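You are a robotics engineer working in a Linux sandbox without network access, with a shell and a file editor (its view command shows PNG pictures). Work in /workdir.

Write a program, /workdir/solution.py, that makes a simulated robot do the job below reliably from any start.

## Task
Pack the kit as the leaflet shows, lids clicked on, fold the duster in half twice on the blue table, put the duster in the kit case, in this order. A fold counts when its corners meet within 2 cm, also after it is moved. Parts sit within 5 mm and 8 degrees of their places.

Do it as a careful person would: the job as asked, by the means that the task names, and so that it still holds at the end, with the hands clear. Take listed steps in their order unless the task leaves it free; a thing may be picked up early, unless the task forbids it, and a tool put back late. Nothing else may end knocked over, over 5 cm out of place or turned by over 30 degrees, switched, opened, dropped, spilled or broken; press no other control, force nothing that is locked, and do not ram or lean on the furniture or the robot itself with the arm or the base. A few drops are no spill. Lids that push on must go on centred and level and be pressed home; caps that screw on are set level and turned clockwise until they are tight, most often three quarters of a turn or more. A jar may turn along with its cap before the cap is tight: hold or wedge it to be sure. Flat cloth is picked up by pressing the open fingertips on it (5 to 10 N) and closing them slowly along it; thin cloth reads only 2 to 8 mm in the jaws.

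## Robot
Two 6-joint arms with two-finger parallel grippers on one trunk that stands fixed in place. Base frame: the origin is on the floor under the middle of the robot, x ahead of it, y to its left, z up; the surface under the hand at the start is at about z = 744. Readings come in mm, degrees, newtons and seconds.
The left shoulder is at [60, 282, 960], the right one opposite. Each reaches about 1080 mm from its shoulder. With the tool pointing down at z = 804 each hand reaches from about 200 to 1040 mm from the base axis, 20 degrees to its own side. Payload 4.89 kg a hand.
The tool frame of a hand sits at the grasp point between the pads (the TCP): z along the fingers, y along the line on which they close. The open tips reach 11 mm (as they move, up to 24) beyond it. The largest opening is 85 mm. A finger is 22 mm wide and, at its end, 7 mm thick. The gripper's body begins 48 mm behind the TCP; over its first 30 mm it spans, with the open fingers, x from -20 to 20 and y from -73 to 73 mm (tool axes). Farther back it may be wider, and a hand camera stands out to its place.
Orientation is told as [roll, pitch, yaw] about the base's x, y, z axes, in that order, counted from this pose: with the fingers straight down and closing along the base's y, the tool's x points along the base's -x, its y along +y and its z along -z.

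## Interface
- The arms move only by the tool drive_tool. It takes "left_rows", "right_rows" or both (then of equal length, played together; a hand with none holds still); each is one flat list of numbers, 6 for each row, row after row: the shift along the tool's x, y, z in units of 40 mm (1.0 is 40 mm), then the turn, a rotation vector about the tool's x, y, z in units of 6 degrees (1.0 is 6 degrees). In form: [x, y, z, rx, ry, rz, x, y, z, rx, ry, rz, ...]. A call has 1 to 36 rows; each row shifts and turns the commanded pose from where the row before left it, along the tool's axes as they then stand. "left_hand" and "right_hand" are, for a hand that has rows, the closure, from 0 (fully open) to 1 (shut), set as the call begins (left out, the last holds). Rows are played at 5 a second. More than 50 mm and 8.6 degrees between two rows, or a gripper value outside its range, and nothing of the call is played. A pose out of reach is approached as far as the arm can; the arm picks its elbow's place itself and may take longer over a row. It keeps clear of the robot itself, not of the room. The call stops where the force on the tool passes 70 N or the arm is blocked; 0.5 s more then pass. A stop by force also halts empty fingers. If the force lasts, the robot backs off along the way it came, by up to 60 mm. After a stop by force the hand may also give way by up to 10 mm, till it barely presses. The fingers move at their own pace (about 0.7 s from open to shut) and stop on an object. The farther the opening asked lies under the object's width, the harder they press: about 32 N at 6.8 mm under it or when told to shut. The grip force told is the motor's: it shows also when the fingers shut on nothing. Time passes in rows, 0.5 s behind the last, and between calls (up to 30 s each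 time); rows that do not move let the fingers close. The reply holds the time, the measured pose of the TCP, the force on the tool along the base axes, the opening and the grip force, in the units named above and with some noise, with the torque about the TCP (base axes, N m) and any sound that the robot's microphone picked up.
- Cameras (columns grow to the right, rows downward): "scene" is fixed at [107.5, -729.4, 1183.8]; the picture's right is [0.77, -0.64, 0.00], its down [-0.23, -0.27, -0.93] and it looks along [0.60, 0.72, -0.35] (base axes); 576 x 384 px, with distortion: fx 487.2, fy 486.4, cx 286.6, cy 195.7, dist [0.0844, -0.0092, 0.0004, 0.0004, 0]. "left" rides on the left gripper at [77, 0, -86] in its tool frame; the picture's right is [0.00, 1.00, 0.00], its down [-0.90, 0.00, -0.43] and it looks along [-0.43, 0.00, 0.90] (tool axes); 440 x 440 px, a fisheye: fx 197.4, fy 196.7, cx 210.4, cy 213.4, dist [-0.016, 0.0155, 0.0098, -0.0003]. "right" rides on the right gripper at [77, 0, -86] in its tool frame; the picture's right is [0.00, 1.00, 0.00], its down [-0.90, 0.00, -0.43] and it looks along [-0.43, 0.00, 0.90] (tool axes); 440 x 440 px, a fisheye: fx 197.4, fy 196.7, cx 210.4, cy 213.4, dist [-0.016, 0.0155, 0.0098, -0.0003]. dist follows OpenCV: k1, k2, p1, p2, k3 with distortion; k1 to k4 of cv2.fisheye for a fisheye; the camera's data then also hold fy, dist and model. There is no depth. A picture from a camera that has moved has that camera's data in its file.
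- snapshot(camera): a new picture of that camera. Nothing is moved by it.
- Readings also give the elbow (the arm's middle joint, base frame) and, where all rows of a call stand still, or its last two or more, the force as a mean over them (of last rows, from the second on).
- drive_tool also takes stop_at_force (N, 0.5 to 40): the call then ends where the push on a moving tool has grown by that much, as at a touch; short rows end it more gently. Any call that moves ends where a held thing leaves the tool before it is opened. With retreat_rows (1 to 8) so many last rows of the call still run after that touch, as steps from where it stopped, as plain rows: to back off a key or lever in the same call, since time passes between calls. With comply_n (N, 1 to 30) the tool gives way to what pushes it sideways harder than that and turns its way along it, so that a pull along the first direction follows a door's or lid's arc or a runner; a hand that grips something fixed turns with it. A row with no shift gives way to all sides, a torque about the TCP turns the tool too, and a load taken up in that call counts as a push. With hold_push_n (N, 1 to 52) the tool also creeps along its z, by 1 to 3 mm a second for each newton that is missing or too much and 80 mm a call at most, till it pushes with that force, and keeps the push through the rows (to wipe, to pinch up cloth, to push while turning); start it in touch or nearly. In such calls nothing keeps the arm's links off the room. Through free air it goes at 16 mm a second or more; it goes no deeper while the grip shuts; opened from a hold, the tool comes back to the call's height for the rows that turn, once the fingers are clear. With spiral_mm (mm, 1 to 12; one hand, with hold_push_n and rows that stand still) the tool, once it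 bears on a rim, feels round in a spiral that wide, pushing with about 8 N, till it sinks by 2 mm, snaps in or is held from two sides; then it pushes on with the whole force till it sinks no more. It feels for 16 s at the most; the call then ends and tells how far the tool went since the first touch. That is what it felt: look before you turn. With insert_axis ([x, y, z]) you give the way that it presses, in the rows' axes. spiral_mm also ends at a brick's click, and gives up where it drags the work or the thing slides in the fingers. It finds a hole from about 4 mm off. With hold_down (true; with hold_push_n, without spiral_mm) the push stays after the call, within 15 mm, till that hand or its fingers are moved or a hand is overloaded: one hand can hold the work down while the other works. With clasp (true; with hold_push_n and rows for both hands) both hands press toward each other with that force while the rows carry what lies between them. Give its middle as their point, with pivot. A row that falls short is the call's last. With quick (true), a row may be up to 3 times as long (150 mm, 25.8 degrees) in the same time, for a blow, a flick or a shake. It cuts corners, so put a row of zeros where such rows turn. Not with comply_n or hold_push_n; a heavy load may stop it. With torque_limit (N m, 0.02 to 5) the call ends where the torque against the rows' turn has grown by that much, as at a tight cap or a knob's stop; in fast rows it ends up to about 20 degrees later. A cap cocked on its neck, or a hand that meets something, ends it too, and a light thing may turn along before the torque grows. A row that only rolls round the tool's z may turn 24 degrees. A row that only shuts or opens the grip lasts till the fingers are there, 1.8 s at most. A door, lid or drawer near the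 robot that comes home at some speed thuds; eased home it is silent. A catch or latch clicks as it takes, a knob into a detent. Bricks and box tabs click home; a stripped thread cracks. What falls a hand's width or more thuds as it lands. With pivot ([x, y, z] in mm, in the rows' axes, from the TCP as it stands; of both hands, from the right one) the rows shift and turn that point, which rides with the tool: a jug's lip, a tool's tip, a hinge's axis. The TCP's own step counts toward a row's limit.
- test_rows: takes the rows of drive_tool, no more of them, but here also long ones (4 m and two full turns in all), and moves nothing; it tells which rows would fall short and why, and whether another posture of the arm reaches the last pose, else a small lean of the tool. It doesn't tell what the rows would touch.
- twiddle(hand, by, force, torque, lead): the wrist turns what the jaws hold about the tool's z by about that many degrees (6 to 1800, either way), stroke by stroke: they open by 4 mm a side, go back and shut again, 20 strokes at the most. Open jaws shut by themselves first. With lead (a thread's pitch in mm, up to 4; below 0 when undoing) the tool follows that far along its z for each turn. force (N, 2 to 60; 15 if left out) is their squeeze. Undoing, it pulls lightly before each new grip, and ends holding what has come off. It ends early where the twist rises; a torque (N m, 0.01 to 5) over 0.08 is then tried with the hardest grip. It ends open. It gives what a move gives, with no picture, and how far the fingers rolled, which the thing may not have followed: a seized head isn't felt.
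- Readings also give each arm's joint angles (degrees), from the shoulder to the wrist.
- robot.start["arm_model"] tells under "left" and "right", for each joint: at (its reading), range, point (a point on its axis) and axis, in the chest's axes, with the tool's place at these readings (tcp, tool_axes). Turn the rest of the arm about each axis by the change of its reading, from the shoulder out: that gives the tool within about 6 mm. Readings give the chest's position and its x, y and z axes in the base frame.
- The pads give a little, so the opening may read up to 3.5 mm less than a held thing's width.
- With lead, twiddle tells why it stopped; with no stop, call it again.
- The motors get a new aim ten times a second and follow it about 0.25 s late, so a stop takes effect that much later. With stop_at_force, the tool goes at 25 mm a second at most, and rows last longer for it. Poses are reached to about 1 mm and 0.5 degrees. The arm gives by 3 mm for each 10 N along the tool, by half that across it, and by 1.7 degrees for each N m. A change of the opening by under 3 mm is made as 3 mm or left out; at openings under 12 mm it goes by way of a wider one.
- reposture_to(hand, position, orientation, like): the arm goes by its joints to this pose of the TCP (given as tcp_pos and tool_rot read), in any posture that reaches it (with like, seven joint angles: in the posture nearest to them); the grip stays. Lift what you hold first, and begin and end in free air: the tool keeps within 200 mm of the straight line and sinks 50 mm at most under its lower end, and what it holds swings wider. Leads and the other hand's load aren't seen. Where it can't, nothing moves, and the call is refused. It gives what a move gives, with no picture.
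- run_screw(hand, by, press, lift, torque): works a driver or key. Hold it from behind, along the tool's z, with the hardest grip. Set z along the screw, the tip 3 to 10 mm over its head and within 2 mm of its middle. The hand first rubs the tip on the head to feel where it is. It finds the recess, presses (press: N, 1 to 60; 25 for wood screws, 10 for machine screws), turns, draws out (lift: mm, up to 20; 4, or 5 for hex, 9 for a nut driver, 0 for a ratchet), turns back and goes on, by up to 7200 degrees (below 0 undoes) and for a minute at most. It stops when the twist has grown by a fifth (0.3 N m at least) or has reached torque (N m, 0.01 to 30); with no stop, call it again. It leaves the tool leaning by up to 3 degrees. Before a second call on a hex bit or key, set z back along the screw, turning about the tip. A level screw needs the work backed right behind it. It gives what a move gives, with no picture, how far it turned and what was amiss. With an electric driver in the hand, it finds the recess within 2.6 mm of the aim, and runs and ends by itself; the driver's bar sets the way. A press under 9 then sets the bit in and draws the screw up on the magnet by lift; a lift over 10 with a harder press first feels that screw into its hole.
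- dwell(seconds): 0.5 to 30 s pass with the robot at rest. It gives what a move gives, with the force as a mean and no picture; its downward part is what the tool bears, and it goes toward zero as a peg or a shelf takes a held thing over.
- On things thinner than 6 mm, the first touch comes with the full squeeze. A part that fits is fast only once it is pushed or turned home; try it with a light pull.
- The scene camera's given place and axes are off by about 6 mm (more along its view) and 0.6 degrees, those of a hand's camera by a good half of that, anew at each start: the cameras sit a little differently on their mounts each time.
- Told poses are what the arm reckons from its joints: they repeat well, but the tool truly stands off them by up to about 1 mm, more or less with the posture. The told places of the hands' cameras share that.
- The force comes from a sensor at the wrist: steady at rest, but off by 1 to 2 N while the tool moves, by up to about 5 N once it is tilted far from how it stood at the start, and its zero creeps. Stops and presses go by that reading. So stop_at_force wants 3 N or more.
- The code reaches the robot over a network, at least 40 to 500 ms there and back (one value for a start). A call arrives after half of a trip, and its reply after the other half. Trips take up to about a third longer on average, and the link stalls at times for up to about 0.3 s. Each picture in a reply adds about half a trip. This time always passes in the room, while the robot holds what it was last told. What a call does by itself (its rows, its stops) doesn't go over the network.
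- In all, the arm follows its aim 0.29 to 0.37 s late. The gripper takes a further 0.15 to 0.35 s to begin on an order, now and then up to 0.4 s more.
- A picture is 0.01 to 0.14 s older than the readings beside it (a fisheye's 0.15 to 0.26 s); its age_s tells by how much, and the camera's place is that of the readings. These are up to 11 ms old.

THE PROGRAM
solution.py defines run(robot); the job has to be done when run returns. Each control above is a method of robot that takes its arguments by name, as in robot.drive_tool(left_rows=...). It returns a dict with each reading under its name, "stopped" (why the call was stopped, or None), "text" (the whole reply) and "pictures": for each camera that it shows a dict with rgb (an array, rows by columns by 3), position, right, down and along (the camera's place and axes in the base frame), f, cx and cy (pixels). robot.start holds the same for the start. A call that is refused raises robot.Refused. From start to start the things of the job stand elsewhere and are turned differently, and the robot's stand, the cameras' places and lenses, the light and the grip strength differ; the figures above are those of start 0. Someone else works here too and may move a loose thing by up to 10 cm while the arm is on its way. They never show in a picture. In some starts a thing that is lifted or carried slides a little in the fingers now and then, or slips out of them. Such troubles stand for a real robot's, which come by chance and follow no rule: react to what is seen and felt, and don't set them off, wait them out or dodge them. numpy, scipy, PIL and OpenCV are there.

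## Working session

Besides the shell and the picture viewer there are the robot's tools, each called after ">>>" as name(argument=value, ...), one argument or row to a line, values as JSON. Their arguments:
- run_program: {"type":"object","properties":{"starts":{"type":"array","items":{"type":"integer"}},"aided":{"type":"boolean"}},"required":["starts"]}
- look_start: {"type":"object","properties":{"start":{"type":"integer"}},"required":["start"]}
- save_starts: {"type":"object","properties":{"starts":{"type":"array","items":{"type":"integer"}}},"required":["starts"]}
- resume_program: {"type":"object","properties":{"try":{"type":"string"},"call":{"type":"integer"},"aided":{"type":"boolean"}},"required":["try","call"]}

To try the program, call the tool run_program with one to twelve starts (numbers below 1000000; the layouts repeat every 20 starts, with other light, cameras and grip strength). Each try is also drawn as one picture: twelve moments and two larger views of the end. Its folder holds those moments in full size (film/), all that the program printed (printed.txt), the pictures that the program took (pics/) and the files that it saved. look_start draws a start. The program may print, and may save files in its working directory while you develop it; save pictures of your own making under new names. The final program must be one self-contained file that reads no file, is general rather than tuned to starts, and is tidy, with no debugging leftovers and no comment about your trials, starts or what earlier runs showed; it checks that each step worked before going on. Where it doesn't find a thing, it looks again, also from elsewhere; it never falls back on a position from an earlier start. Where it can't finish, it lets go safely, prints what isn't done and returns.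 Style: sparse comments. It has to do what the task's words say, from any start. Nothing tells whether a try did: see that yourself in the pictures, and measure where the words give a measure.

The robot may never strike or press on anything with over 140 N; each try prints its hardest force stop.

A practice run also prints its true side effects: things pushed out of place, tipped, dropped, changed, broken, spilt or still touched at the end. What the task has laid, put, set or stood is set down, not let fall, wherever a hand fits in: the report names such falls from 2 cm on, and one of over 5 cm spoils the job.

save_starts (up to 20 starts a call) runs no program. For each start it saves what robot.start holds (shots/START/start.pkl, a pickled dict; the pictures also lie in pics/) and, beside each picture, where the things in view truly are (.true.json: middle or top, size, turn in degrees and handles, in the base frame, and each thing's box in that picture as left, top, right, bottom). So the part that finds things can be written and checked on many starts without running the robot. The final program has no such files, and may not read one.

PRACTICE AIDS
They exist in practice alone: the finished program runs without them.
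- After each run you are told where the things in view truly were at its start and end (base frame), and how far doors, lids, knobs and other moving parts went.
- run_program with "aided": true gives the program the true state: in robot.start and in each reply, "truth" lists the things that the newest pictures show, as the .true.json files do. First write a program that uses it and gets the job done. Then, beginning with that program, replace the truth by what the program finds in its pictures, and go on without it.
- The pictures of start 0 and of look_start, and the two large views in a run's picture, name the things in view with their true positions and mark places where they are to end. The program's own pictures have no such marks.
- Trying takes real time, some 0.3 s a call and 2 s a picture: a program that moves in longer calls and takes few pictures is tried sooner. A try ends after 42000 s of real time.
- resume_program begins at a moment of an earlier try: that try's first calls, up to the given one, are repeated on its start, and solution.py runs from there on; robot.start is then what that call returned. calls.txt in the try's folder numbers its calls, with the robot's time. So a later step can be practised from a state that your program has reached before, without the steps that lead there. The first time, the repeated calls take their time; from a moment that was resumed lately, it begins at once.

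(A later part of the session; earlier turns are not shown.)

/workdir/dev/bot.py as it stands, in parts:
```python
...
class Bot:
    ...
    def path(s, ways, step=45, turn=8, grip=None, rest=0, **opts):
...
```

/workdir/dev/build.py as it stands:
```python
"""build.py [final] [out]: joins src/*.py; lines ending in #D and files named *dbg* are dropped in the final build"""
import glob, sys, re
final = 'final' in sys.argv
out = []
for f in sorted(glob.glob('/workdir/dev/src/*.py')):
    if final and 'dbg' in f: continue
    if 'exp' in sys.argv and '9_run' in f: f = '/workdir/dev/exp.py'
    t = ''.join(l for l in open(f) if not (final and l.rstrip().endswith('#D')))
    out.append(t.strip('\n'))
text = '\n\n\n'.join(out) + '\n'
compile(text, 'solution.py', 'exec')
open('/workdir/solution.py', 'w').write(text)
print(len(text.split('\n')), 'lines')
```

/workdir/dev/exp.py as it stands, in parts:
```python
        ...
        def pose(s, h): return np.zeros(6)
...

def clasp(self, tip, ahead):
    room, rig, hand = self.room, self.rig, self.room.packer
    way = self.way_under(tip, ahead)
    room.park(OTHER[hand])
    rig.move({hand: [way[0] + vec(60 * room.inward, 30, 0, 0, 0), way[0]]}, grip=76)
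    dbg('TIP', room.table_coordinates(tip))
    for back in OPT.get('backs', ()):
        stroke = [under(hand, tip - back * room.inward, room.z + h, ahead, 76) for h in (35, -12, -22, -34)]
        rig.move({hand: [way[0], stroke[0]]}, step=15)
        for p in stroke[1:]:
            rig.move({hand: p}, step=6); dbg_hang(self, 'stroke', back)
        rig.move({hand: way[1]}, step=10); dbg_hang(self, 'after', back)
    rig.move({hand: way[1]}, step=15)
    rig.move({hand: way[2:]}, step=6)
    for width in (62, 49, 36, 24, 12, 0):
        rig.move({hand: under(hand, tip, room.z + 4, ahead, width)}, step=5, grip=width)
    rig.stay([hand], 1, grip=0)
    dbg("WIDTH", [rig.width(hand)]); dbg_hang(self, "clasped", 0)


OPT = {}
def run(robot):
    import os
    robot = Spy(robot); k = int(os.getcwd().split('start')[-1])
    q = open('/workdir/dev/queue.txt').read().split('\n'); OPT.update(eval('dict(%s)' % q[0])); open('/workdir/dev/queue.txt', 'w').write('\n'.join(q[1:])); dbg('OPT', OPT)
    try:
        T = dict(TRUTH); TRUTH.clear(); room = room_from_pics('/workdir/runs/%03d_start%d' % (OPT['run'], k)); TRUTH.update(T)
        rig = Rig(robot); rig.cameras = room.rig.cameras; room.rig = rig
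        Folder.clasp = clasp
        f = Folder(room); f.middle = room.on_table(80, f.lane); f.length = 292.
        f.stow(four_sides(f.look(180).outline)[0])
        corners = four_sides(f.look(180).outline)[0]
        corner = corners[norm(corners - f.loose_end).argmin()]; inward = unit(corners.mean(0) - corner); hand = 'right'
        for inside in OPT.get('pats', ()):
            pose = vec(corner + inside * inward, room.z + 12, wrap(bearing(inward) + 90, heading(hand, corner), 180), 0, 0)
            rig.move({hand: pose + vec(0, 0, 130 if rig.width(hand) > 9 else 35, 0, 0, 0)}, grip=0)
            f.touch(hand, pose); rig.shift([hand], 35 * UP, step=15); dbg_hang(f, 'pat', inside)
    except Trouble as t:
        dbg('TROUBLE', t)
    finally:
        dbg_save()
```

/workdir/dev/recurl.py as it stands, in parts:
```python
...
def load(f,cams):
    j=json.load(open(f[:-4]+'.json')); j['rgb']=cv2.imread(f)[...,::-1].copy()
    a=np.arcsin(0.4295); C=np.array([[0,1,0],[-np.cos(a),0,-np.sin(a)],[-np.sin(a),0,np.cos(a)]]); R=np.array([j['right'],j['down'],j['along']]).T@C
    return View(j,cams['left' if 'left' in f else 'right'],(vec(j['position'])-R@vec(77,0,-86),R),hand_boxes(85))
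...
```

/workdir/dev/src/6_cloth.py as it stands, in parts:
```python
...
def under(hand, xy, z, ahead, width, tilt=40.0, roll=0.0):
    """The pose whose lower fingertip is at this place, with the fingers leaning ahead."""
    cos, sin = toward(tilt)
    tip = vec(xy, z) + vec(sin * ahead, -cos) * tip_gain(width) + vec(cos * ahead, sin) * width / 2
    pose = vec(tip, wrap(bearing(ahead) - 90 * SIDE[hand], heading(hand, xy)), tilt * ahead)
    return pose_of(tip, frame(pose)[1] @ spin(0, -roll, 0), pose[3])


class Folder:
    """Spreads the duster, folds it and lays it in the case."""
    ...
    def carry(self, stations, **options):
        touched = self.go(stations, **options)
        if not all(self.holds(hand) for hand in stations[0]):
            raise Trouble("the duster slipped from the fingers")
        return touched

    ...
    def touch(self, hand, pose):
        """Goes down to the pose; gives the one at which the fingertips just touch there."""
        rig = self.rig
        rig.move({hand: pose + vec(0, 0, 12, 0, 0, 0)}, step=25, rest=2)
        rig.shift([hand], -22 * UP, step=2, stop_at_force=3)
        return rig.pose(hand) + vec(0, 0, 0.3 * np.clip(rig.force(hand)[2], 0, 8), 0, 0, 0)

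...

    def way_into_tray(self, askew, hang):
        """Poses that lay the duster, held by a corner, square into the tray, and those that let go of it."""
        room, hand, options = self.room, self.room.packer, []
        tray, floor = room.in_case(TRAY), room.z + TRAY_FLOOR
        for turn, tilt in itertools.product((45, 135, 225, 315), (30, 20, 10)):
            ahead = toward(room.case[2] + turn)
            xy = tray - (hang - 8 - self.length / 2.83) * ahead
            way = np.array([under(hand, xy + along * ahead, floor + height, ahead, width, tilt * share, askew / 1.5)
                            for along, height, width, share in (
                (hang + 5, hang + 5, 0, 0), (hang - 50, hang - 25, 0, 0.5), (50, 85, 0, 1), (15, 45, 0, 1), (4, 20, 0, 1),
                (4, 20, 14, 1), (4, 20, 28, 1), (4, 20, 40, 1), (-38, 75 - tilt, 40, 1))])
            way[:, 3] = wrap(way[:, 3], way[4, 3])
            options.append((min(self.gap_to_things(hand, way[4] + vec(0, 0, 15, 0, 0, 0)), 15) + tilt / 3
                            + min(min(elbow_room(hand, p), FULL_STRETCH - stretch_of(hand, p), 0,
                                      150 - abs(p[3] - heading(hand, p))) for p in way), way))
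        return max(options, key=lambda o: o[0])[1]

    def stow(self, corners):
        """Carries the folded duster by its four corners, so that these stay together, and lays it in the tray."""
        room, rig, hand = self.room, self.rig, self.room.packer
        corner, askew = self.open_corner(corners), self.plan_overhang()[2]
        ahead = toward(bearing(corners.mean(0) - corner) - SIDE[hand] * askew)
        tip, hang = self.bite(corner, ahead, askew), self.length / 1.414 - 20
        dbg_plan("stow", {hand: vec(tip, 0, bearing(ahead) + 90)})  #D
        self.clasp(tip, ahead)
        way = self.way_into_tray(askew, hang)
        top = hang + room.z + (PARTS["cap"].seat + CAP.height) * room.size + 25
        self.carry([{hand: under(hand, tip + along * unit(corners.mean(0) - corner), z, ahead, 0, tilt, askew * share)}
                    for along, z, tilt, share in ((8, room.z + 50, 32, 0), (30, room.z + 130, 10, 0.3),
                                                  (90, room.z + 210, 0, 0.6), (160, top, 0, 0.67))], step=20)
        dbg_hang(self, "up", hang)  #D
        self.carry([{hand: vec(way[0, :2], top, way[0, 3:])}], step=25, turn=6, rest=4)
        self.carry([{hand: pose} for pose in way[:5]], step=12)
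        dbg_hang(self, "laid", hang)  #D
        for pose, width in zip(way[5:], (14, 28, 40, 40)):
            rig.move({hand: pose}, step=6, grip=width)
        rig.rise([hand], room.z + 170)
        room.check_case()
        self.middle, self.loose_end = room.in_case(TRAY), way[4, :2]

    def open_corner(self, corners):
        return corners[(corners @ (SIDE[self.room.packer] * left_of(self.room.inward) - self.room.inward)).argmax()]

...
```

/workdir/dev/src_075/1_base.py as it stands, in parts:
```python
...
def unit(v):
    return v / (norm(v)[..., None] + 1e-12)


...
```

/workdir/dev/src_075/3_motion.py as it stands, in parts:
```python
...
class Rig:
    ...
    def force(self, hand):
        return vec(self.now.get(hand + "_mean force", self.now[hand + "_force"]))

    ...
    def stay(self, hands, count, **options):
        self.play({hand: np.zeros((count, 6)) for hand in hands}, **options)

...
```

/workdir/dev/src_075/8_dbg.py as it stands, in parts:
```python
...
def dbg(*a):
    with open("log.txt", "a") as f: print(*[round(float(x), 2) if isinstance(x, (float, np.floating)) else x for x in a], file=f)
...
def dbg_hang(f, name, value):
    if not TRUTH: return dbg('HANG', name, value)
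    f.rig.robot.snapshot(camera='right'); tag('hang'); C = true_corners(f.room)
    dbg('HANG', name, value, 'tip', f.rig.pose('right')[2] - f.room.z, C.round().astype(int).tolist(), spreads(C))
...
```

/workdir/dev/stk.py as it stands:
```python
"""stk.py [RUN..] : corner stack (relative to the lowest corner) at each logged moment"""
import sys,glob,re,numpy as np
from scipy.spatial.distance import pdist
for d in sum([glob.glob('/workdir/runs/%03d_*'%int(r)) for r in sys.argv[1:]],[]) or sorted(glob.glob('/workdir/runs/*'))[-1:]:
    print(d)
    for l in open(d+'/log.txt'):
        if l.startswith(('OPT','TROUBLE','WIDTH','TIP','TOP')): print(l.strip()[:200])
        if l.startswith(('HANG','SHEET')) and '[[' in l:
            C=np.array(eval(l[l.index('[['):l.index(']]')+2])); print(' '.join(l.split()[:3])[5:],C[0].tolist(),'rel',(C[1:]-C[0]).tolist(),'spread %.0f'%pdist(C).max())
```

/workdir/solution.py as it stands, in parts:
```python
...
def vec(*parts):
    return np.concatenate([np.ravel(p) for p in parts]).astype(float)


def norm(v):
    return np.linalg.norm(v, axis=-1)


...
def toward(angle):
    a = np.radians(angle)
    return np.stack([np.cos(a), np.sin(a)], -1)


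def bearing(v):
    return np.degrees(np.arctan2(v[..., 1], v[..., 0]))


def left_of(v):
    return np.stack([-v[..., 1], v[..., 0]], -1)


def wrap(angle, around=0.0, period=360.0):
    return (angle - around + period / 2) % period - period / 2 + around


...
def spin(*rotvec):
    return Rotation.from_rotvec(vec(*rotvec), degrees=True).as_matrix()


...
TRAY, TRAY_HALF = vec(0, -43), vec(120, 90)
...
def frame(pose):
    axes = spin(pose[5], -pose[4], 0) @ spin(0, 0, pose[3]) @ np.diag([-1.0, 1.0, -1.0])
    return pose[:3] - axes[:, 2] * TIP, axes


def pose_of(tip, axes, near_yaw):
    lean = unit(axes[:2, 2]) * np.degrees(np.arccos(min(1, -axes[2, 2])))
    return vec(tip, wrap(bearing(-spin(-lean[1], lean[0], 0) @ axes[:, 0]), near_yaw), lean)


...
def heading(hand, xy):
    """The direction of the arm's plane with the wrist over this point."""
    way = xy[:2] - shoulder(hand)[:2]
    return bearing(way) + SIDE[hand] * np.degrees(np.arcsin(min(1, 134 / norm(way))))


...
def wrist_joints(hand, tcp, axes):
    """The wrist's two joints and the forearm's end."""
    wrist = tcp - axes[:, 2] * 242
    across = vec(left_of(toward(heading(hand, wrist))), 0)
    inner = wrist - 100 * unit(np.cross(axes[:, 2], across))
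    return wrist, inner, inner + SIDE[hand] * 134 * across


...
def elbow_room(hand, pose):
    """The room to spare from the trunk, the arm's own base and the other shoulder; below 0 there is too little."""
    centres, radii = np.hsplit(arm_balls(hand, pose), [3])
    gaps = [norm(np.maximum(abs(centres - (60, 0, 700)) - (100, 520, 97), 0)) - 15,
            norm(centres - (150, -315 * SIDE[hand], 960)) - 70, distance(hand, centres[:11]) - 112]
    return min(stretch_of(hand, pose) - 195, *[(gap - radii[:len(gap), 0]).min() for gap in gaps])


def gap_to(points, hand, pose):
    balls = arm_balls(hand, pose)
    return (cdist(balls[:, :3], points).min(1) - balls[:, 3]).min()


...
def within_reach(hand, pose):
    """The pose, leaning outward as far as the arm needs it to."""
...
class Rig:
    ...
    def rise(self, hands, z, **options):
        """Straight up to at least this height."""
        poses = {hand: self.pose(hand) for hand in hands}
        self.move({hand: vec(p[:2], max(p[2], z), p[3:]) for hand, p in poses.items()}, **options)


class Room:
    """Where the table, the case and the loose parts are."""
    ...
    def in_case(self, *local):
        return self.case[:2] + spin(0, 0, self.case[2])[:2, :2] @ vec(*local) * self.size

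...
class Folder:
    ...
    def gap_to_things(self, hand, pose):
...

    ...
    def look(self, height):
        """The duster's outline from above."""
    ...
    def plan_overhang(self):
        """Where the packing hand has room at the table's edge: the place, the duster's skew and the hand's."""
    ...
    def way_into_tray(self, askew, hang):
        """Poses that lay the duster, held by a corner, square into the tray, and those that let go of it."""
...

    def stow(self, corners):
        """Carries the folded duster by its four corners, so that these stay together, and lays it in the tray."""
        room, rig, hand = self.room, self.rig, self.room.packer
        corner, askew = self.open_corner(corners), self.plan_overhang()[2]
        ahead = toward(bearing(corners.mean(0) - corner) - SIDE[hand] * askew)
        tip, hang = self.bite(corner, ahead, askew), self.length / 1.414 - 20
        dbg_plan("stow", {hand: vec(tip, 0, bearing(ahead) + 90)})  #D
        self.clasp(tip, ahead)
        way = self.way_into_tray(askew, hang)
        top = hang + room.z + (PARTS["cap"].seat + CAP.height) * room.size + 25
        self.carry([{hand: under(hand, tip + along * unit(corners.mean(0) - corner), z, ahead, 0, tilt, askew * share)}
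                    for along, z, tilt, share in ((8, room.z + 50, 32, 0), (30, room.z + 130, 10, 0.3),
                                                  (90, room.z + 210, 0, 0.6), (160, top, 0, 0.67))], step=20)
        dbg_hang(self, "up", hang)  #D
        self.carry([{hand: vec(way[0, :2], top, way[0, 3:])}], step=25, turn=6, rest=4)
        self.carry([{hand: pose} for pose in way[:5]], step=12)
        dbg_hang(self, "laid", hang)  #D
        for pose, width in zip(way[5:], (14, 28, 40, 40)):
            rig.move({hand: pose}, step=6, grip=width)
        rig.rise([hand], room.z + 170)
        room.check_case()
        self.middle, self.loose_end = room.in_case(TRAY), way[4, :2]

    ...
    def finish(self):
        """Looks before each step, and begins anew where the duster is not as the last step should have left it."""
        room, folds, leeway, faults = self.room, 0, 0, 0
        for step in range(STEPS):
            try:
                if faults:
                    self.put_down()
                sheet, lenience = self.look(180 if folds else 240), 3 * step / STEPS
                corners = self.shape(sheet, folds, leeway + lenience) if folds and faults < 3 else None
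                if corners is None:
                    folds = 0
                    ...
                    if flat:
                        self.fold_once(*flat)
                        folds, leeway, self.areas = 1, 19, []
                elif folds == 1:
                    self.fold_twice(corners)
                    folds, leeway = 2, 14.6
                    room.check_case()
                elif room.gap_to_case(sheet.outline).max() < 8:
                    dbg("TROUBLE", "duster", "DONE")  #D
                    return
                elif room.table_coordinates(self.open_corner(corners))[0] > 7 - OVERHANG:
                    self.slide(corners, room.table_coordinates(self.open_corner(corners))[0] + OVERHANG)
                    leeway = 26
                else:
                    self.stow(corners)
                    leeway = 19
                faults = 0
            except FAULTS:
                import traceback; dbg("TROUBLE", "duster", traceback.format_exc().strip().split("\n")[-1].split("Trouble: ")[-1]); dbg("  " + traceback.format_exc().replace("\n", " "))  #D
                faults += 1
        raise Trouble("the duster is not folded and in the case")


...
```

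```bash
cd /workdir; for d in runs/06[578]_*; do grep -m1 -h SURVEY $d/log.txt | sed -E 's/.*front \[ *([-0-9.]+) +([-0-9.]+) *\] ([-0-9.]+).*/\1(\3)/' | tr '\n' ' '; done; echo
python3 - <<'EOF'
t=open('/workdir/dev/exp.py').read()
t=t.replace("for h in (35, -12, -22, -34)]","for h in (35, *OPT.get('hs', (-15,)))]")
open('/workdir/dev/exp.py','w').write(t)
EOF
python3 dev/build.py exp; printf 'run=74,backs=(3,),pats=(30,15)\nrun=74,backs=(-1,)\n' > dev/queue.txt
```

```text
5.88(0.52) 4.94(-0.05) 4.35(0.55) 5.55(0.29) 5.33(0.48) 4.46(0.14) 4.76(-0.33) 6.11(0.6) 5.32(-0.34) 5.93(0.44) 5.57(-0.1) 3.58(-0.11) 5.92(0.26) 5.71(-0.2) 4.72(0.48) 5.64(0.52) 6.65(0.35) 5.31(-0.11) 5.73(-0.21) 5.22(0.42) 4.34(-0.16) 4.93(0.07) 5.57(-0.06) 5.28(0.57) 6.93(0.39) 6.1(0.26) 4.83(0.41) 5.83(0.42) 5.71(0.51) 4.88(0.18) 4.75(-0.4) 4.31(0.42) 5.28(0.2) 5.36(-0.28) 6.54(0.51) 5.14(0.52) 
1891 lines
```

>>> resume_program(
  try="074_start274",
  call=291,
  aided=true,
)

```text
start 274: the program ran to its end; ended at 762 s after 45 calls; force stops 0; side effects: none; picture: runs/083_start274/film.png
truly, at the start (base frame, mm): kit case middle [701.0, -441.0, 748.0], turned 106.0 degrees; cleaner bottle middle [572.0, 152.0, 782.0], turned 91.0 degrees; suede brush middle [468.0, 249.0, 752.0], turned -121.0 degrees; brown cream jar middle [578.0, -37.0, 756.0], turned -69.0 degrees; black cream jar middle [667.0, -61.0, 756.0], turned -167.0 degrees; bottle cap middle [607.0, 343.0, 747.0], turned -115.0 degrees; brown jar lid middle [587.0, -176.0, 742.0], turned 144.0 degrees; black jar lid middle [474.0, 27.0, 742.0], turned 68.0 degrees; duster middle [766.0, 168.0, 757.0], its own corners [[677.0, 182.0, 751.0], [719.0, 156.0, 737.0], [766.0, 93.0, 749.0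], [795.0, 255.0, 737.0]], 22% lying open; blue table top [768.0, -133.0, 736.0], turned -89.0 degrees; kit case top [744.0, -428.0, 740.0], turned 106.0 degrees; kit leaflet middle [992.0, -295.0, 863.0], turned -90.0 degrees
truly, at the end (base frame, mm): kit case middle [701.0, -440.0, 748.0], turned 106.0 degrees; cleaner bottle middle [634.0, -564.0, 792.0], turned 10.0 degrees; suede brush middle [579.0, -370.0, 762.0], turned -74.0 degrees; brown cream jar middle [618.0, -503.0, 765.0], turned -169.0 degrees; black cream jar middle [598.0, -434.0, 765.0], turned 123.0 degrees; bottle cap middle [634.0, -564.0, 832.0], turned 133.0 degrees; brown jar lid middle [618.0, -503.0, 783.0], turned 58.0 degrees; black jar lid middle [598.0, -434.0, 783.0], turned -42.0 degrees; duster middle [750.0, -425.0, 743.0], its own corners [[834.0, -471.0, 741.0], [834.0, -475.0, 748.0], [834.0, -475.0, 750.0], [829.0, -473.0, 757.0]], 27% lying open; blue table top [768.0, -133.0, 736.0], turned -89.0 degrees; kit case top [745.0, -427.0, 740.0], turned 106.0 degrees; kit leaflet middle [992.0, -295.0, 863.0], turned -90.0 degrees
```

>>> resume_program(
  try="074_start274",
  call=291,
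  aided=true,
)

```text
start 274: the program ran to its end; ended at 745 s after 35 calls; force stops 0; side effects: none; picture: runs/084_start274/film.png
truly, at the start (base frame, mm): kit case middle [701.0, -441.0, 748.0], turned 106.0 degrees; cleaner bottle middle [572.0, 152.0, 782.0], turned 91.0 degrees; suede brush middle [468.0, 249.0, 752.0], turned -121.0 degrees; brown cream jar middle [578.0, -37.0, 756.0], turned -69.0 degrees; black cream jar middle [667.0, -61.0, 756.0], turned -167.0 degrees; bottle cap middle [607.0, 343.0, 747.0], turned -115.0 degrees; brown jar lid middle [587.0, -176.0, 742.0], turned 144.0 degrees; black jar lid middle [474.0, 27.0, 742.0], turned 68.0 degrees; duster middle [766.0, 168.0, 757.0], its own corners [[677.0, 182.0, 751.0], [719.0, 156.0, 737.0], [766.0, 93.0, 749.0], [795.0, 255.0, 737.0]], 22% lying open; blue table top [768.0, -133.0, 736.0], turned -89.0 degrees; kit case top [744.0, -428.0, 740.0], turned 106.0 degrees; kit leaflet middle [992.0, -295.0, 863.0], turned -90.0 degrees
truly, at the end (base frame, mm): kit case middle [701.0, -440.0, 748.0], turned 106.0 degrees; cleaner bottle middle [634.0, -564.0, 792.0], turned 10.0 degrees; suede brush middle [579.0, -370.0, 762.0], turned -74.0 degrees; brown cream jar middle [618.0, -503.0, 765.0], turned -169.0 degrees; black cream jar middle [598.0, -434.0, 765.0], turned 123.0 degrees; bottle cap middle [634.0, -564.0, 832.0], turned 133.0 degrees; brown jar lid middle [618.0, -503.0, 783.0], turned 58.0 degrees; black jar lid middle [598.0, -434.0, 783.0], turned -42.0 degrees; duster middle [728.0, -400.0, 751.0], its own corners [[734.0, -384.0, 741.0], [645.0, -426.0, 744.0], [836.0, -466.0, 741.0], [829.0, -480.0, 761.0]], 35% lying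 open; blue table top [768.0, -133.0, 736.0], turned -89.0 degrees; kit case top [745.0, -427.0, 740.0], turned 106.0 degrees; kit leaflet middle [992.0, -295.0, 863.0], turned -90.0 degrees
```

```bash
cd /workdir; python3 dev/stk.py 83 84
```

```text
/workdir/runs/083_start274
OPT {'run': 74, 'backs': (3,), 'pats': (30, 15)}
 0 True [-17, 241, -2] rel [[-6, 6, 7], [-9, 8, 9], [-2, 12, 22]] spread 25
TIP [ -8.66 255.48]
stroke 3 [-6, 241, -15] rel [[-2, 6, -3], [-3, 9, -5], [-8, 12, 4]] spread 15
after 3 [-20, 242, -5] rel [[-7, 6, 5], [-11, 7, 6], [-8, 10, 12]] spread 18
WIDTH [4.0]
clasped 0 [-17, 245, 15] rel [[-6, 6, 5], [-9, 8, 9], [-8, 9, 9]] spread 15
up 186.51 [144, 301, 333] rel [[-2, 8, 6], [-2, 10, 10], [-1, 11, 9]] spread 14
laid 186.51 [404, -348, 35] rel [[1, -2, 6], [2, -3, 10], [1, -4, 11]] spread 12
 1 True [422, -357, 6] rel [[-1, -4, 8], [0, -4, 10], [-5, -2, 17]] spread 18
pat 30 [422, -357, 6] rel [[-1, -4, 7], [0, -4, 9], [-5, -2, 16]] spread 17
pat 15 [422, -357, 6] rel [[0, -4, 7], [0, -4, 9], [-5, -2, 16]] spread 17
/workdir/runs/084_start274
OPT {'run': 74, 'backs': (-1,)}
 0 True [-17, 241, -2] rel [[-6, 6, 7], [-9, 8, 9], [-2, 12, 22]] spread 25
TIP [ -8.65 255.73]
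stroke -1 [1, 243, -28] rel [[-1, 5, -4], [-5, 6, -8], [-11, 9, -2]] spread 14
after -1 [-18, 243, -28] rel [[-11, 7, 1], [-15, 8, -1], [-22, 12, 13]] spread 28
WIDTH [3.6]
clasped 0 [-2, 242, -39] rel [[-15, 17, 4], [-7, 10, 33], [-18, 18, 53]] spread 59
up 186.51 [53, 239, 117] rel [[65, 68, 163], [86, 63, 190], [86, 78, 214]] spread 243
laid 186.51 [323, -268, 6] rel [[-89, -41, 3], [76, -73, 4], [75, -91, 29]] spread 173
 1 True [323, -268, 6] rel [[-89, -41, 3], [101, -84, 0], [94, -98, 20]] spread 195
```

```bash
cd /workdir
python3 - <<'EOF'
t=open('/workdir/dev/exp.py').read()
s=open('/workdir/dev/src/6_cloth.py').read()
import textwrap
m=textwrap.dedent(s[s.index("    def way_into_tray"):s.index("    def open_corner")])
m=m.replace("(30, 20, 10)","OPT.get('tilts', (30, 20, 10))").replace('''    dbg_hang(self, "up", hang)  #D
''','''    dbg_hang(self, "up", hang)  #D
    for tilt in OPT.get('bend', ()):
        self.carry([{hand: under(hand, tip + 160 * unit(corners.mean(0) - corner), top, ahead, 0, tilt, askew * 0.67)}], turn=5, rest=3); dbg_hang(self, "bend", tilt)
    dbg('TIP lay', way[4])
''')
t=t.replace("OPT = {}\n",m+"\nOPT = {}\n").replace("Folder.clasp = clasp","Folder.clasp, Folder.stow, Folder.way_into_tray = clasp, stow, way_into_tray")
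open('/workdir/dev/exp.py','w').write(t)
EOF
python3 dev/build.py exp; printf 'run=74,bend=(70,0),pats=(30,15)\nrun=74,bend=(70,0),tilts=(42,30),pats=(30,15)\n' > dev/queue.txt
```

```text
1935 lines
```

>>> resume_program(
  try="074_start274",
  call=291,
  aided=true,
)

```text
start 274: the program ran to its end; ended at 765 s after 44 calls; force stops 0; side effects: none; picture: runs/085_start274/film.png
truly, at the start (base frame, mm): kit case middle [701.0, -441.0, 748.0], turned 106.0 degrees; cleaner bottle middle [572.0, 152.0, 782.0], turned 91.0 degrees; suede brush middle [468.0, 249.0, 752.0], turned -121.0 degrees; brown cream jar middle [578.0, -37.0, 756.0], turned -69.0 degrees; black cream jar middle [667.0, -61.0, 756.0], turned -167.0 degrees; bottle cap middle [607.0, 343.0, 747.0], turned -115.0 degrees; brown jar lid middle [587.0, -176.0, 742.0], turned 144.0 degrees; black jar lid middle [474.0, 27.0, 742.0], turned 68.0 degrees; duster middle [766.0, 168.0, 757.0], its own corners [[677.0, 182.0, 751.0], [719.0, 156.0, 737.0], [766.0, 93.0, 749.0], [795.0, 255.0, 737.0]], 22% lying open; blue table top [768.0, -133.0, 736.0], turned -89.0 degrees; kit case top [744.0, -428.0, 740.0], turned 106.0 degrees; kit leaflet middle [992.0, -295.0, 863.0], turned -90.0 degrees
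truly, at the end (base frame, mm): kit case middle [701.0, -440.0, 748.0], turned 106.0 degrees; cleaner bottle middle [634.0, -564.0, 792.0], turned 10.0 degrees; suede brush middle [579.0, -370.0, 762.0], turned -74.0 degrees; brown cream jar middle [618.0, -503.0, 765.0], turned -169.0 degrees; black cream jar middle [598.0, -434.0, 765.0], turned 123.0 degrees; bottle cap middle [634.0, -564.0, 832.0], turned 133.0 degrees; brown jar lid middle [618.0, -503.0, 783.0], turned 58.0 degrees; black jar lid middle [598.0, -434.0, 783.0], turned -42.0 degrees; duster middle [747.0, -425.0, 743.0], its own corners [[834.0, -467.0, 741.0], [831.0, -473.0, 747.0], [832.0, -473.0, 749.0], [827.0, -469.0, 756.0]], 27% lying open; blue table top [768.0, -133.0, 736.0], turned -89.0 degrees; kit case top [745.0, -427.0, 740.0], turned 106.0 degrees; kit leaflet middle [992.0, -295.0, 863.0], turned -90.0 degrees
```

```bash
cd /workdir; python3 dev/stk.py
```

```text
/workdir/runs/085_start274
OPT {'run': 74, 'bend': (70, 0), 'pats': (30, 15)}
 0 True [-17, 241, -2] rel [[-6, 6, 7], [-9, 8, 9], [-2, 12, 22]] spread 25
TIP [ -8.66 255.45]
WIDTH [4.0]
clasped 0 [-13, 243, 12] rel [[-5, 8, 4], [-8, 9, 7], [-7, 11, 8]] spread 15
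up 186.51 [146, 299, 328] rel [[-3, 8, 2], [-3, 11, 6], [-3, 12, 6]] spread 14
bend 70 [136, 296, 323] rel [[-7, 6, 2], [-11, 7, 4], [-11, 8, 5]] spread 14
bend 0 [145, 299, 330] rel [[-3, 7, 2], [-3, 10, 6], [-3, 12, 6]] spread 14
TIP lay [ 807.92 -461.78  758.59 -118.93  -26.26   14.51]
laid 186.51 [404, -347, 33] rel [[-1, -3, 1], [1, -3, 7], [-1, -4, 7]] spread 8
 1 True [422, -353, 6] rel [[-3, -6, 6], [-2, -6, 8], [-9, -2, 19]] spread 21
pat 30 [422, -353, 6] rel [[-3, -6, 6], [-2, -6, 8], [-8, -2, 17]] spread 19
pat 15 [422, -353, 6] rel [[-3, -6, 6], [-2, -6, 8], [-7, -2, 15]] spread 17
```

>>> resume_program(
  try="074_start274",
  call=291,
  aided=true,
)

```text
start 274: the program ran to its end; ended at 765 s after 44 calls; force stops 0; side effects: none; picture: runs/086_start274/film.png
truly, at the start (base frame, mm): kit case middle [701.0, -441.0, 748.0], turned 106.0 degrees; cleaner bottle middle [572.0, 152.0, 782.0], turned 91.0 degrees; suede brush middle [468.0, 249.0, 752.0], turned -121.0 degrees; brown cream jar middle [578.0, -37.0, 756.0], turned -69.0 degrees; black cream jar middle [667.0, -61.0, 756.0], turned -167.0 degrees; bottle cap middle [607.0, 343.0, 747.0], turned -115.0 degrees; brown jar lid middle [587.0, -176.0, 742.0], turned 144.0 degrees; black jar lid middle [474.0, 27.0, 742.0], turned 68.0 degrees; duster middle [766.0, 168.0, 757.0], its own corners [[677.0, 182.0, 751.0], [719.0, 156.0, 737.0], [766.0, 93.0, 749.0], [795.0, 255.0, 737.0]], 22% lying open; blue table top [768.0, -133.0, 736.0], turned -89.0 degrees; kit case top [744.0, -428.0, 740.0], turned 106.0 degrees; kit leaflet middle [992.0, -295.0, 863.0], turned -90.0 degrees
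truly, at the end (base frame, mm): kit case middle [701.0, -440.0, 748.0], turned 106.0 degrees; cleaner bottle middle [634.0, -564.0, 792.0], turned 10.0 degrees; suede brush middle [579.0, -370.0, 762.0], turned -74.0 degrees; brown cream jar middle [618.0, -503.0, 765.0], turned -169.0 degrees; black cream jar middle [598.0, -434.0, 765.0], turned 123.0 degrees; bottle cap middle [634.0, -564.0, 832.0], turned 133.0 degrees; brown jar lid middle [618.0, -503.0, 783.0], turned 58.0 degrees; black jar lid middle [598.0, -434.0, 783.0], turned -42.0 degrees; duster middle [746.0, -423.0, 743.0], its own corners [[833.0, -469.0, 741.0], [830.0, -474.0, 747.0], [830.0, -473.0, 748.0], [825.0, -469.0, 757.0]], 27% lying open; blue table top [768.0, -133.0, 736.0], turned -89.0 degrees; kit case top [745.0, -427.0, 740.0], turned 106.0 degrees; kit leaflet middle [992.0, -295.0, 863.0], turned -90.0 degrees
```

```bash
cd /workdir; python3 dev/stk.py;  printf 'run=78,bend=(75,0),tilts=(42,30),pats=(30,15)\n' > dev/queue.txt
```

```text
/workdir/runs/086_start274
OPT {'run': 74, 'bend': (70, 0), 'tilts': (42, 30), 'pats': (30, 15)}
 0 True [-17, 241, -2] rel [[-6, 6, 7], [-9, 8, 9], [-2, 12, 22]] spread 25
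TIP [ -8.66 255.66]
WIDTH [5.2]
clasped 0 [-12, 243, 13] rel [[-6, 7, 3], [-9, 9, 6], [-7, 10, 7]] spread 14
up 186.51 [146, 298, 328] rel [[-2, 8, 3], [-2, 10, 6], [-2, 12, 6]] spread 14
bend 70 [136, 296, 322] rel [[-7, 7, 2], [-11, 8, 4], [-11, 10, 5]] spread 16
bend 0 [145, 298, 331] rel [[-2, 8, 2], [-2, 11, 5], [-2, 13, 5]] spread 14
TIP lay [ 807.92 -461.78  758.59 -118.93  -26.26   14.51]
laid 186.51 [404, -348, 34] rel [[-1, -3, 1], [1, -3, 6], [-1, -4, 7]] spread 8
 1 True [421, -355, 6] rel [[-3, -5, 6], [-3, -4, 8], [-8, 0, 17]] spread 19
pat 30 [421, -355, 6] rel [[-3, -5, 6], [-3, -4, 7], [-8, 0, 17]] spread 19
pat 15 [421, -355, 6] rel [[-3, -5, 6], [-3, -4, 7], [-8, 0, 16]] spread 18
```

>>> resume_program(
  try="078_start299",
  call=293,
  aided=true,
)

```text
start 299: the program ran to its end; ended at 803 s after 43 calls; force stops 0; side effects: none; picture: runs/087_start299/film.png
truly, at the start (base frame, mm): kit case middle [756.0, -327.0, 743.0], turned 77.0 degrees; cleaner bottle middle [516.0, 277.0, 777.0], turned -144.0 degrees; suede brush middle [764.0, -107.0, 748.0], turned 48.0 degrees; brown cream jar middle [528.0, -94.0, 751.0], turned 71.0 degrees; black cream jar middle [617.0, 314.0, 751.0], turned 75.0 degrees; bottle cap middle [590.0, 83.0, 743.0], turned 4.0 degrees; brown jar lid middle [616.0, 182.0, 738.0], turned -65.0 degrees; black jar lid middle [649.0, -77.0, 738.0], turned -163.0 degrees; duster middle [799.0, 224.0, 753.0], its own corners [[707.0, 264.0, 737.0], [763.0, 203.0, 736.0], [773.0, 169.0, 752.0], [884.0, 326.0, 733.0]], 26% lying open; blue table top [820.0, -118.0, 732.0], turned -88.0 degrees; kit case top [799.0, -336.0, 736.0], turned 77.0 degrees
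truly, at the end (base frame, mm): kit case middle [757.0, -326.0, 743.0], turned 77.0 degrees; cleaner bottle middle [644.0, -403.0, 787.0], turned -112.0 degrees; suede brush middle [682.0, -211.0, 757.0], turned 81.0 degrees; brown cream jar middle [656.0, -343.0, 761.0], turned 136.0 degrees; black cream jar middle [671.0, -274.0, 761.0], turned 164.0 degrees; bottle cap middle [644.0, -403.0, 826.0], turned 42.0 degrees; brown jar lid middle [656.0, -343.0, 778.0], turned -23.0 degrees; black jar lid middle [671.0, -274.0, 778.0], turned -105.0 degrees; duster middle [799.0, -343.0, 739.0], its own corners [[744.0, -264.0, 737.0], [750.0, -258.0, 741.0], [751.0, -256.0, 744.0], [754.0, -260.0, 749.0]], 27% lying open; blue table top [820.0, -118.0, 732.0], turned -88.0 degrees; kit case top [800.0, -335.0, 736.0], turned 77.0 degrees; kit leaflet middle [1064.0, -346.0, 862.0], turned -86.0 degrees
```

```bash
cd /workdir; python3 dev/stk.py
```

```text
/workdir/runs/087_start299
OPT {'run': 78, 'bend': (75, 0), 'tilts': (42, 30), 'pats': (30, 15)}
 0 True [-16, 118, -1] rel [[-6, 11, 4], [-9, 13, 5], [-4, 15, 15]] spread 22
TIP [ -8.25 131.5 ]
WIDTH [4.3]
clasped 0 [-11, 122, 11] rel [[-8, 9, 5], [-11, 10, 9], [-9, 12, 9]] spread 17
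up 186.51 [146, 170, 320] rel [[-2, 11, 4], [-2, 13, 7], [-2, 15, 7]] spread 17
bend 75 [140, 168, 317] rel [[-10, 10, 2], [-14, 10, 4], [-13, 12, 4]] spread 18
bend 0 [145, 170, 325] rel [[-2, 11, 3], [-2, 13, 7], [-2, 15, 7]] spread 17
TIP lay [ 764.   -276.73  755.35   32.53   22.58  -35.41]
laid 186.51 [287, -154, 31] rel [[6, 7, 4], [5, 10, 8], [8, 10, 8]] spread 15
 1 True [279, -144, 5] rel [[5, 7, 5], [7, 9, 7], [10, 5, 12]] spread 16
pat 30 [279, -143, 5] rel [[6, 6, 4], [7, 8, 7], [10, 4, 12]] spread 16
pat 15 [279, -143, 5] rel [[6, 6, 4], [7, 8, 7], [10, 4, 12]] spread 16
```

```bash
cd /workdir
python3 - <<'EOF'
t=open('/workdir/dev/exp.py').read()
t=t.replace("for inside in OPT.get('pats', ()):","for inside, force in OPT.get('pats', ()):").replace("f.touch(hand, pose); rig.shift","f.touch(hand, pose); force and rig.stay([hand], 5, hold_push_n=force); dbg('TOP', rig.pose(hand)[2] - room.z, rig.force(hand)); rig.shift")
open('/workdir/dev/exp.py','w').write(t)
EOF
python3 dev/build.py exp; printf 'run=74,pats=((28,0),(14,0),(14,20),(8,20),(4,20))\nrun=78,pats=((28,0),(14,0),(14,20),(8,20),(4,20))\n' > dev/queue.txt
```

```text
1935 lines
```

>>> resume_program(
  try="074_start274",
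  call=291,
  aided=true,
)

```text
start 274: the program ran to its end; ended at 782 s after 58 calls; force stops 0; side effects: kit cloth is still touched; picture: runs/088_start274/film.png
truly, at the start (base frame, mm): kit case middle [701.0, -441.0, 748.0], turned 106.0 degrees; cleaner bottle middle [572.0, 152.0, 782.0], turned 91.0 degrees; suede brush middle [468.0, 249.0, 752.0], turned -121.0 degrees; brown cream jar middle [578.0, -37.0, 756.0], turned -69.0 degrees; black cream jar middle [667.0, -61.0, 756.0], turned -167.0 degrees; bottle cap middle [607.0, 343.0, 747.0], turned -115.0 degrees; brown jar lid middle [587.0, -176.0, 742.0], turned 144.0 degrees; black jar lid middle [474.0, 27.0, 742.0], turned 68.0 degrees; duster middle [766.0, 168.0, 757.0], its own corners [[677.0, 182.0, 751.0], [719.0, 156.0, 737.0], [766.0, 93.0, 749.0], [795.0, 255.0, 737.0]], 22% lying open; blue table top [768.0, -133.0, 736.0], turned -89.0 degrees; kit case top [744.0, -428.0, 740.0], turned 106.0 degrees; kit leaflet middle [992.0, -295.0, 863.0], turned -90.0 degrees
truly, at the end (base frame, mm): kit case middle [701.0, -440.0, 748.0], turned 106.0 degrees; cleaner bottle middle [634.0, -565.0, 792.0], turned 10.0 degrees; suede brush middle [579.0, -370.0, 762.0], turned -74.0 degrees; brown cream jar middle [618.0, -503.0, 765.0], turned -169.0 degrees; black cream jar middle [598.0, -434.0, 765.0], turned 123.0 degrees; bottle cap middle [634.0, -565.0, 832.0], turned 133.0 degrees; brown jar lid middle [618.0, -503.0, 783.0], turned 58.0 degrees; black jar lid middle [598.0, -434.0, 783.0], turned -42.0 degrees; duster middle [750.0, -422.0, 744.0], its own corners [[834.0, -469.0, 741.0], [833.0, -471.0, 749.0], [835.0, -474.0, 751.0],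 [828.0, -470.0, 775.0]], 27% lying open; blue table top [768.0, -133.0, 736.0], turned -89.0 degrees; kit case top [745.0, -427.0, 740.0], turned 106.0 degrees; kit leaflet middle [992.0, -295.0, 863.0], turned -90.0 degrees
```

>>> resume_program(
  try="078_start299",
  call=293,
  aided=true,
)

```text
start 299: the program ran to its end; ended at 819 s after 57 calls; force stops 0; side effects: none; picture: runs/089_start299/film.png
truly, at the start (base frame, mm): kit case middle [756.0, -327.0, 743.0], turned 77.0 degrees; cleaner bottle middle [516.0, 277.0, 777.0], turned -144.0 degrees; suede brush middle [764.0, -107.0, 748.0], turned 48.0 degrees; brown cream jar middle [528.0, -94.0, 751.0], turned 71.0 degrees; black cream jar middle [617.0, 314.0, 751.0], turned 75.0 degrees; bottle cap middle [590.0, 83.0, 743.0], turned 4.0 degrees; brown jar lid middle [616.0, 182.0, 738.0], turned -65.0 degrees; black jar lid middle [649.0, -77.0, 738.0], turned -163.0 degrees; duster middle [799.0, 224.0, 753.0], its own corners [[707.0, 264.0, 737.0], [763.0, 203.0, 736.0], [773.0, 169.0, 752.0], [884.0, 326.0, 733.0]], 26% lying open; blue table top [820.0, -118.0, 732.0], turned -88.0 degrees; kit case top [799.0, -336.0, 736.0], turned 77.0 degrees
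truly, at the end (base frame, mm): kit case middle [757.0, -326.0, 743.0], turned 77.0 degrees; cleaner bottle middle [644.0, -403.0, 787.0], turned -112.0 degrees; suede brush middle [685.0, -211.0, 757.0], turned 78.0 degrees; brown cream jar middle [657.0, -343.0, 761.0], turned 136.0 degrees; black cream jar middle [671.0, -274.0, 761.0], turned 164.0 degrees; bottle cap middle [644.0, -403.0, 826.0], turned 42.0 degrees; brown jar lid middle [657.0, -343.0, 778.0], turned -23.0 degrees; black jar lid middle [671.0, -274.0, 778.0], turned -105.0 degrees; duster middle [799.0, -339.0, 739.0], its own corners [[745.0, -258.0, 737.0], [751.0, -254.0, 743.0], [754.0, -252.0, 744.0], [757.0, -258.0, 748.0]], 27% lying open; blue table top [820.0, -118.0, 732.0], turned -88.0 degrees; kit case top [800.0, -336.0, 736.0], turned 77.0 degrees; kit leaflet middle [1064.0, -346.0, 862.0], turned -86.0 degrees
```

```bash
cd /workdir; python3 dev/stk.py 88 89 | grep -E "True|pat |TOP|runs"
```

```text
/workdir/runs/088_start274
 0 True [-17, 241, -2] rel [[-6, 6, 7], [-9, 8, 9], [-2, 12, 22]] spread 25
 1 True [421, -354, 6] rel [[-2, -3, 8], [-1, -5, 10], [-9, 0, 21]] spread 23
TOP 9.41 [ 0.2 -0.1  2.1]
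pat 28 [421, -354, 6] rel [[-2, -3, 8], [-1, -5, 10], [-8, -1, 18]] spread 20
TOP 8.81 [0.4 0.  2. ]
pat 14 [421, -354, 6] rel [[-2, -3, 8], [0, -5, 10], [-7, -1, 18]] spread 19
TOP 7.41 [-2.48  0.23 15.84]
pat 14 [421, -354, 6] rel [[-1, -3, 7], [0, -5, 10], [-7, -1, 17]] spread 18
TOP 6.61 [-2.52  0.12 15.96]
pat 8 [422, -354, 6] rel [[-2, -3, 7], [0, -5, 10], [-8, -1, 17]] spread 19
TOP 5.81 [-2.51  0.97 15.71]
pat 4 [422, -355, 6] rel [[-1, -2, 8], [1, -5, 10], [-6, -1, 34]] spread 35
/workdir/runs/089_start299
 0 True [-16, 118, -1] rel [[-6, 11, 4], [-9, 13, 5], [-4, 15, 15]] spread 22
 1 True [279, -138, 5] rel [[6, 4, 6], [9, 6, 9], [13, 0, 15]] spread 20
TOP 8.64 [ 0.  -0.4  2.1]
pat 28 [279, -138, 5] rel [[7, 4, 6], [9, 6, 8], [13, 0, 14]] spread 19
TOP 8.34 [-0.1  0.1  1.4]
pat 14 [279, -138, 5] rel [[7, 4, 6], [9, 6, 8], [12, 1, 12]] spread 17
TOP 6.64 [-2.88 -0.35 16.18]
pat 14 [280, -138, 5] rel [[6, 5, 6], [8, 7, 7], [12, 1, 12]] spread 17
TOP 5.94 [-2.64 -1.11 15.96]
pat 8 [280, -137, 5] rel [[6, 4, 6], [8, 6, 7], [12, 0, 11]] spread 16
TOP 5.14 [-3.24 -1.32 16.16]
pat 4 [280, -137, 5] rel [[6, 4, 6], [9, 6, 7], [12, 0, 11]] spread 16
```

```bash
cd /workdir; cp -r dev/src dev/src_078
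cat > /tmp/o/e4.py <<'EOF'
import sys; sys.path.insert(0,'/workdir/dev'); from ed import *
sub('6',('''        dbg_hang(self, "up", hang)  #D
''','''        dbg_hang(self, "up", hang)  #D
        self.uncurl(ahead)
'''),
('''    def stow(self, corners):''','''    def uncurl(self, ahead):
        """Tips the hand for a moment, so that the hanging duster's weight bends raised corners back."""
        hand = self.room.packer
        upright = self.rig.pose(hand)
        tipped = max((pose_of(upright[:3], spin(-tilt * left_of(ahead), 0) @ frame(upright)[1], upright[3])
                      for tilt in (70, 55, 40, 0)),
                     key=lambda pose: min(elbow_room(hand, pose), self.gap_to_things(hand, pose), 40))
        dbg("TIP", tipped)  #D
        self.carry([{hand: tipped}], turn=5, rest=3)
        self.carry([{hand: upright}], turn=5)

    def pat(self, corners):
        """Presses the four corners lightly onto each other; shut fingers could wedge one between them."""
        room, rig, hand = self.room, self.rig, self.room.packer
        corner = corners[norm(corners - self.loose_end).argmin()]
        inward = unit(corners.mean(0) - corner)
        pose = max((vec(corner + 22 * inward, room.z + 45, yaw, 0, 0)
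                    for yaw in wrap(bearing(inward) + vec(90, -90), heading(hand, corner))),
                   key=lambda p: min(self.gap_to_things(hand, p), 45) - abs(p[3] - heading(hand, corner)) / 10)
        rig.move({hand: pose + vec(25 * inward, 0, 0, 0, 0)}, grip=14, step=20, rest=2)
        rig.move({hand: [vec(pose[:2], room.z + height, pose[3:]) for height in (18, 0)]}, step=2, stop_at_force=4)
        rig.rise([hand], room.z + 170, step=15)

    def stow(self, corners):'''),
("room, folds, leeway, faults = self.room, 0, 0, 0","room, folds, leeway, faults, patted = self.room, 0, 0, 0, False"),
('''                    dbg("TROUBLE", "duster", "DONE")  #D
                    return
''','''                    if patted:
                        return
                    patted = True
                    self.pat(corners)
'''),
('''                    self.stow(corners)
                    leeway = 19
''','''                    self.stow(corners)
                    leeway, patted = 19, False
'''))
t=open('/workdir/dev/exp.py').read(); open('/workdir/dev/exp_stroke.py','w').write(t)
t=t[:t.index("def clasp(self")]+t[t.index("OPT = {}"):]
t=t.replace("        Folder.clasp, Folder.stow, Folder.way_into_tray = clasp, stow, way_into_tray\n","")
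t=t[:t.index("        corner = corners[norm")]+"        f.pat(corners); f.look(180)\n"+t[t.index("    except Trouble as t:"):]
open('/workdir/dev/exp.py','w').write(t)
EOF
python3 /tmp/o/e4.py; python3 dev/build.py final; python3 dev/lint.py; cp solution.py /tmp/o/cur.py
cat > /tmp/o/g.py <<'EOF'
import sys,glob,pickle; sys.path[:0]=['/tmp/o']; from cur import *
np.set_printoptions(precision=0,suppress=True,linewidth=200)
class F(Rig):
    def __init__(s): s.p={}; s.log=[]
    def pose(s,h): return s.p[h].copy()
    def width(s,h): return 4
    def move(s,ways,**k):
        for h,w in ways.items():
            for p in np.atleast_2d(w): s.p[h]=vec(p); s.log.append(vec(p))
seen=set()
for c in sorted(glob.glob('/tmp/room_*.pkl')):
    k=int(c[:-4].split('_')[-1])%20
    if k in seen: continue
    seen.add(k); room=Room.__new__(Room)
    class U(pickle.Unpickler):
        def find_class(s,m,n): return super().find_class('cur' if m.startswith('final') else m,n)
    room.__dict__.update(U(open(c,'rb')).load()[0]); room.rig=rig=F(); f=Folder(room); f.length=292.
    corner,skew,askew=f.plan_overhang(); diag=toward(bearing(room.inward)+45+skew); ahead=toward(bearing(diag)+askew)
    rig.p['right']=under('right',corner+184*diag,room.z+320,ahead,0,0,askew*.67); f.uncurl(ahead); t=rig.log[0]; ax=frame(t)[1][:,2]; w=wrist_joints('right',*frame(t))[0]
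    way=f.way_into_tray(askew,186); f.loose_end=way[4,:2]; cs=room.in_case(TRAY)+toward(room.case[2]+45+90*np.arange(4))*105; rig.log=[]; f.pat(cs); p=within_reach('right',rig.log[2]+vec(0,0,8,0,0,0)); tall=f.things[f.things[:,2]>room.z+30]
    print(k,'askew',askew,'tilt',t[3:],'room %d'%elbow_room('right',t),'sing %d'%np.degrees(np.arccos(abs(ax[:2]@left_of(toward(heading('right',w)))))),'| pat yaw-head %d'%(p[3]-heading('right',p)),p[4:],'gap %d'%gap_to(tall,'right',p),'lay gap %d'%min(gap_to(tall,'right',q) for q in way),'tilt %d'%norm(way[4,4:]))
EOF
python3 /tmp/o/g.py; python3 dev/build.py exp; printf 'run=74\nrun=78\n' > dev/queue.txt
```

```text
1757 lines
unused run
unused global run
attrs never read set()
long lines []
17 askew 0 tilt [112.  65.  27.] room 251 sing 73 | pat yaw-head 44 [0. 0.] gap 21 lay gap 7 tilt 29
19 askew 0 tilt [109.  66.  23.] room 230 sing 72 | pat yaw-head 30 [0. 0.] gap 17 lay gap 5 tilt 29
0 askew 0 tilt [110.  66.  24.] room 171 sing 62 | pat yaw-head -65 [0. 0.] gap 101 lay gap 128 tilt 29
1 askew 45 tilt [188. -23.  69.] room 187 sing 20 | pat yaw-head -50 [0. 0.] gap 24 lay gap -8 tilt 41
2 askew 0 tilt [103.  68.  16.] room 241 sing 66 | pat yaw-head -33 [0. 0.] gap 57 lay gap 35 tilt 29
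3 askew 0 tilt [111.  65.  25.] room 188 sing 62 | pat yaw-head 49 [0. 0.] gap 21 lay gap 7 tilt 29
4 askew 0 tilt [114.  64.  28.] room 250 sing 74 | pat yaw-head 54 [0. 0.] gap 111 lay gap 96 tilt 29
5 askew 0 tilt [113.  64.  28.] room 250 sing 82 | pat yaw-head -42 [0. 0.] gap 108 lay gap 92 tilt 29
6 askew 0 tilt [112.  65.  27.] room 229 sing 77 | pat yaw-head -39 [0. 0.] gap 108 lay gap 134 tilt 29
7 askew 0 tilt [105.  68.  19.] room 243 sing 68 | pat yaw-head 65 [0. 0.] gap 23 lay gap 8 tilt 29
8 askew 0 tilt [104.  68.  16.] room 273 sing 70 | pat yaw-head 53 [0. 0.] gap 21 lay gap 7 tilt 29
9 askew 0 tilt [101.  69.  14.] room 280 sing 67 | pat yaw-head -72 [0. 0.] gap 104 lay gap 130 tilt 29
10 askew 0 tilt [105.  68.  18.] room 290 sing 71 | pat yaw-head -81 [0. 0.] gap 20 lay gap 16 tilt 19
11 askew 0 tilt [109.  66.  22.] room 302 sing 75 | pat yaw-head 7 [0. 0.] gap 127 lay gap 129 tilt 29
12 askew 0 tilt [114.  64.  28.] room 145 sing 64 | pat yaw-head 59 [0. 0.] gap 106 lay gap 100 tilt 29
13 askew 0 tilt [110.  66.  24.] room 125 sing 57 | pat yaw-head -62 [0. 0.] gap 103 lay gap 129 tilt 29
14 askew 0 tilt [108.  67.  22.] room 151 sing 57 | pat yaw-head 70 [0. 0.] gap 19 lay gap 6 tilt 29
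15 askew 0 tilt [102.  69.  14.] room 206 sing 57 | pat yaw-head -43 [0. 0.] gap 34 lay gap 10 tilt 19
16 askew 0 tilt [111.  65.  26.] room 91 sing 55 | pat yaw-head -34 [0. 0.] gap 106 lay gap 132 tilt 29
18 askew 0 tilt [110.  66.  24.] room 181 sing 64 | pat yaw-head -25 [0. 0.] gap 109 lay gap 97 tilt 19
1892 lines
```

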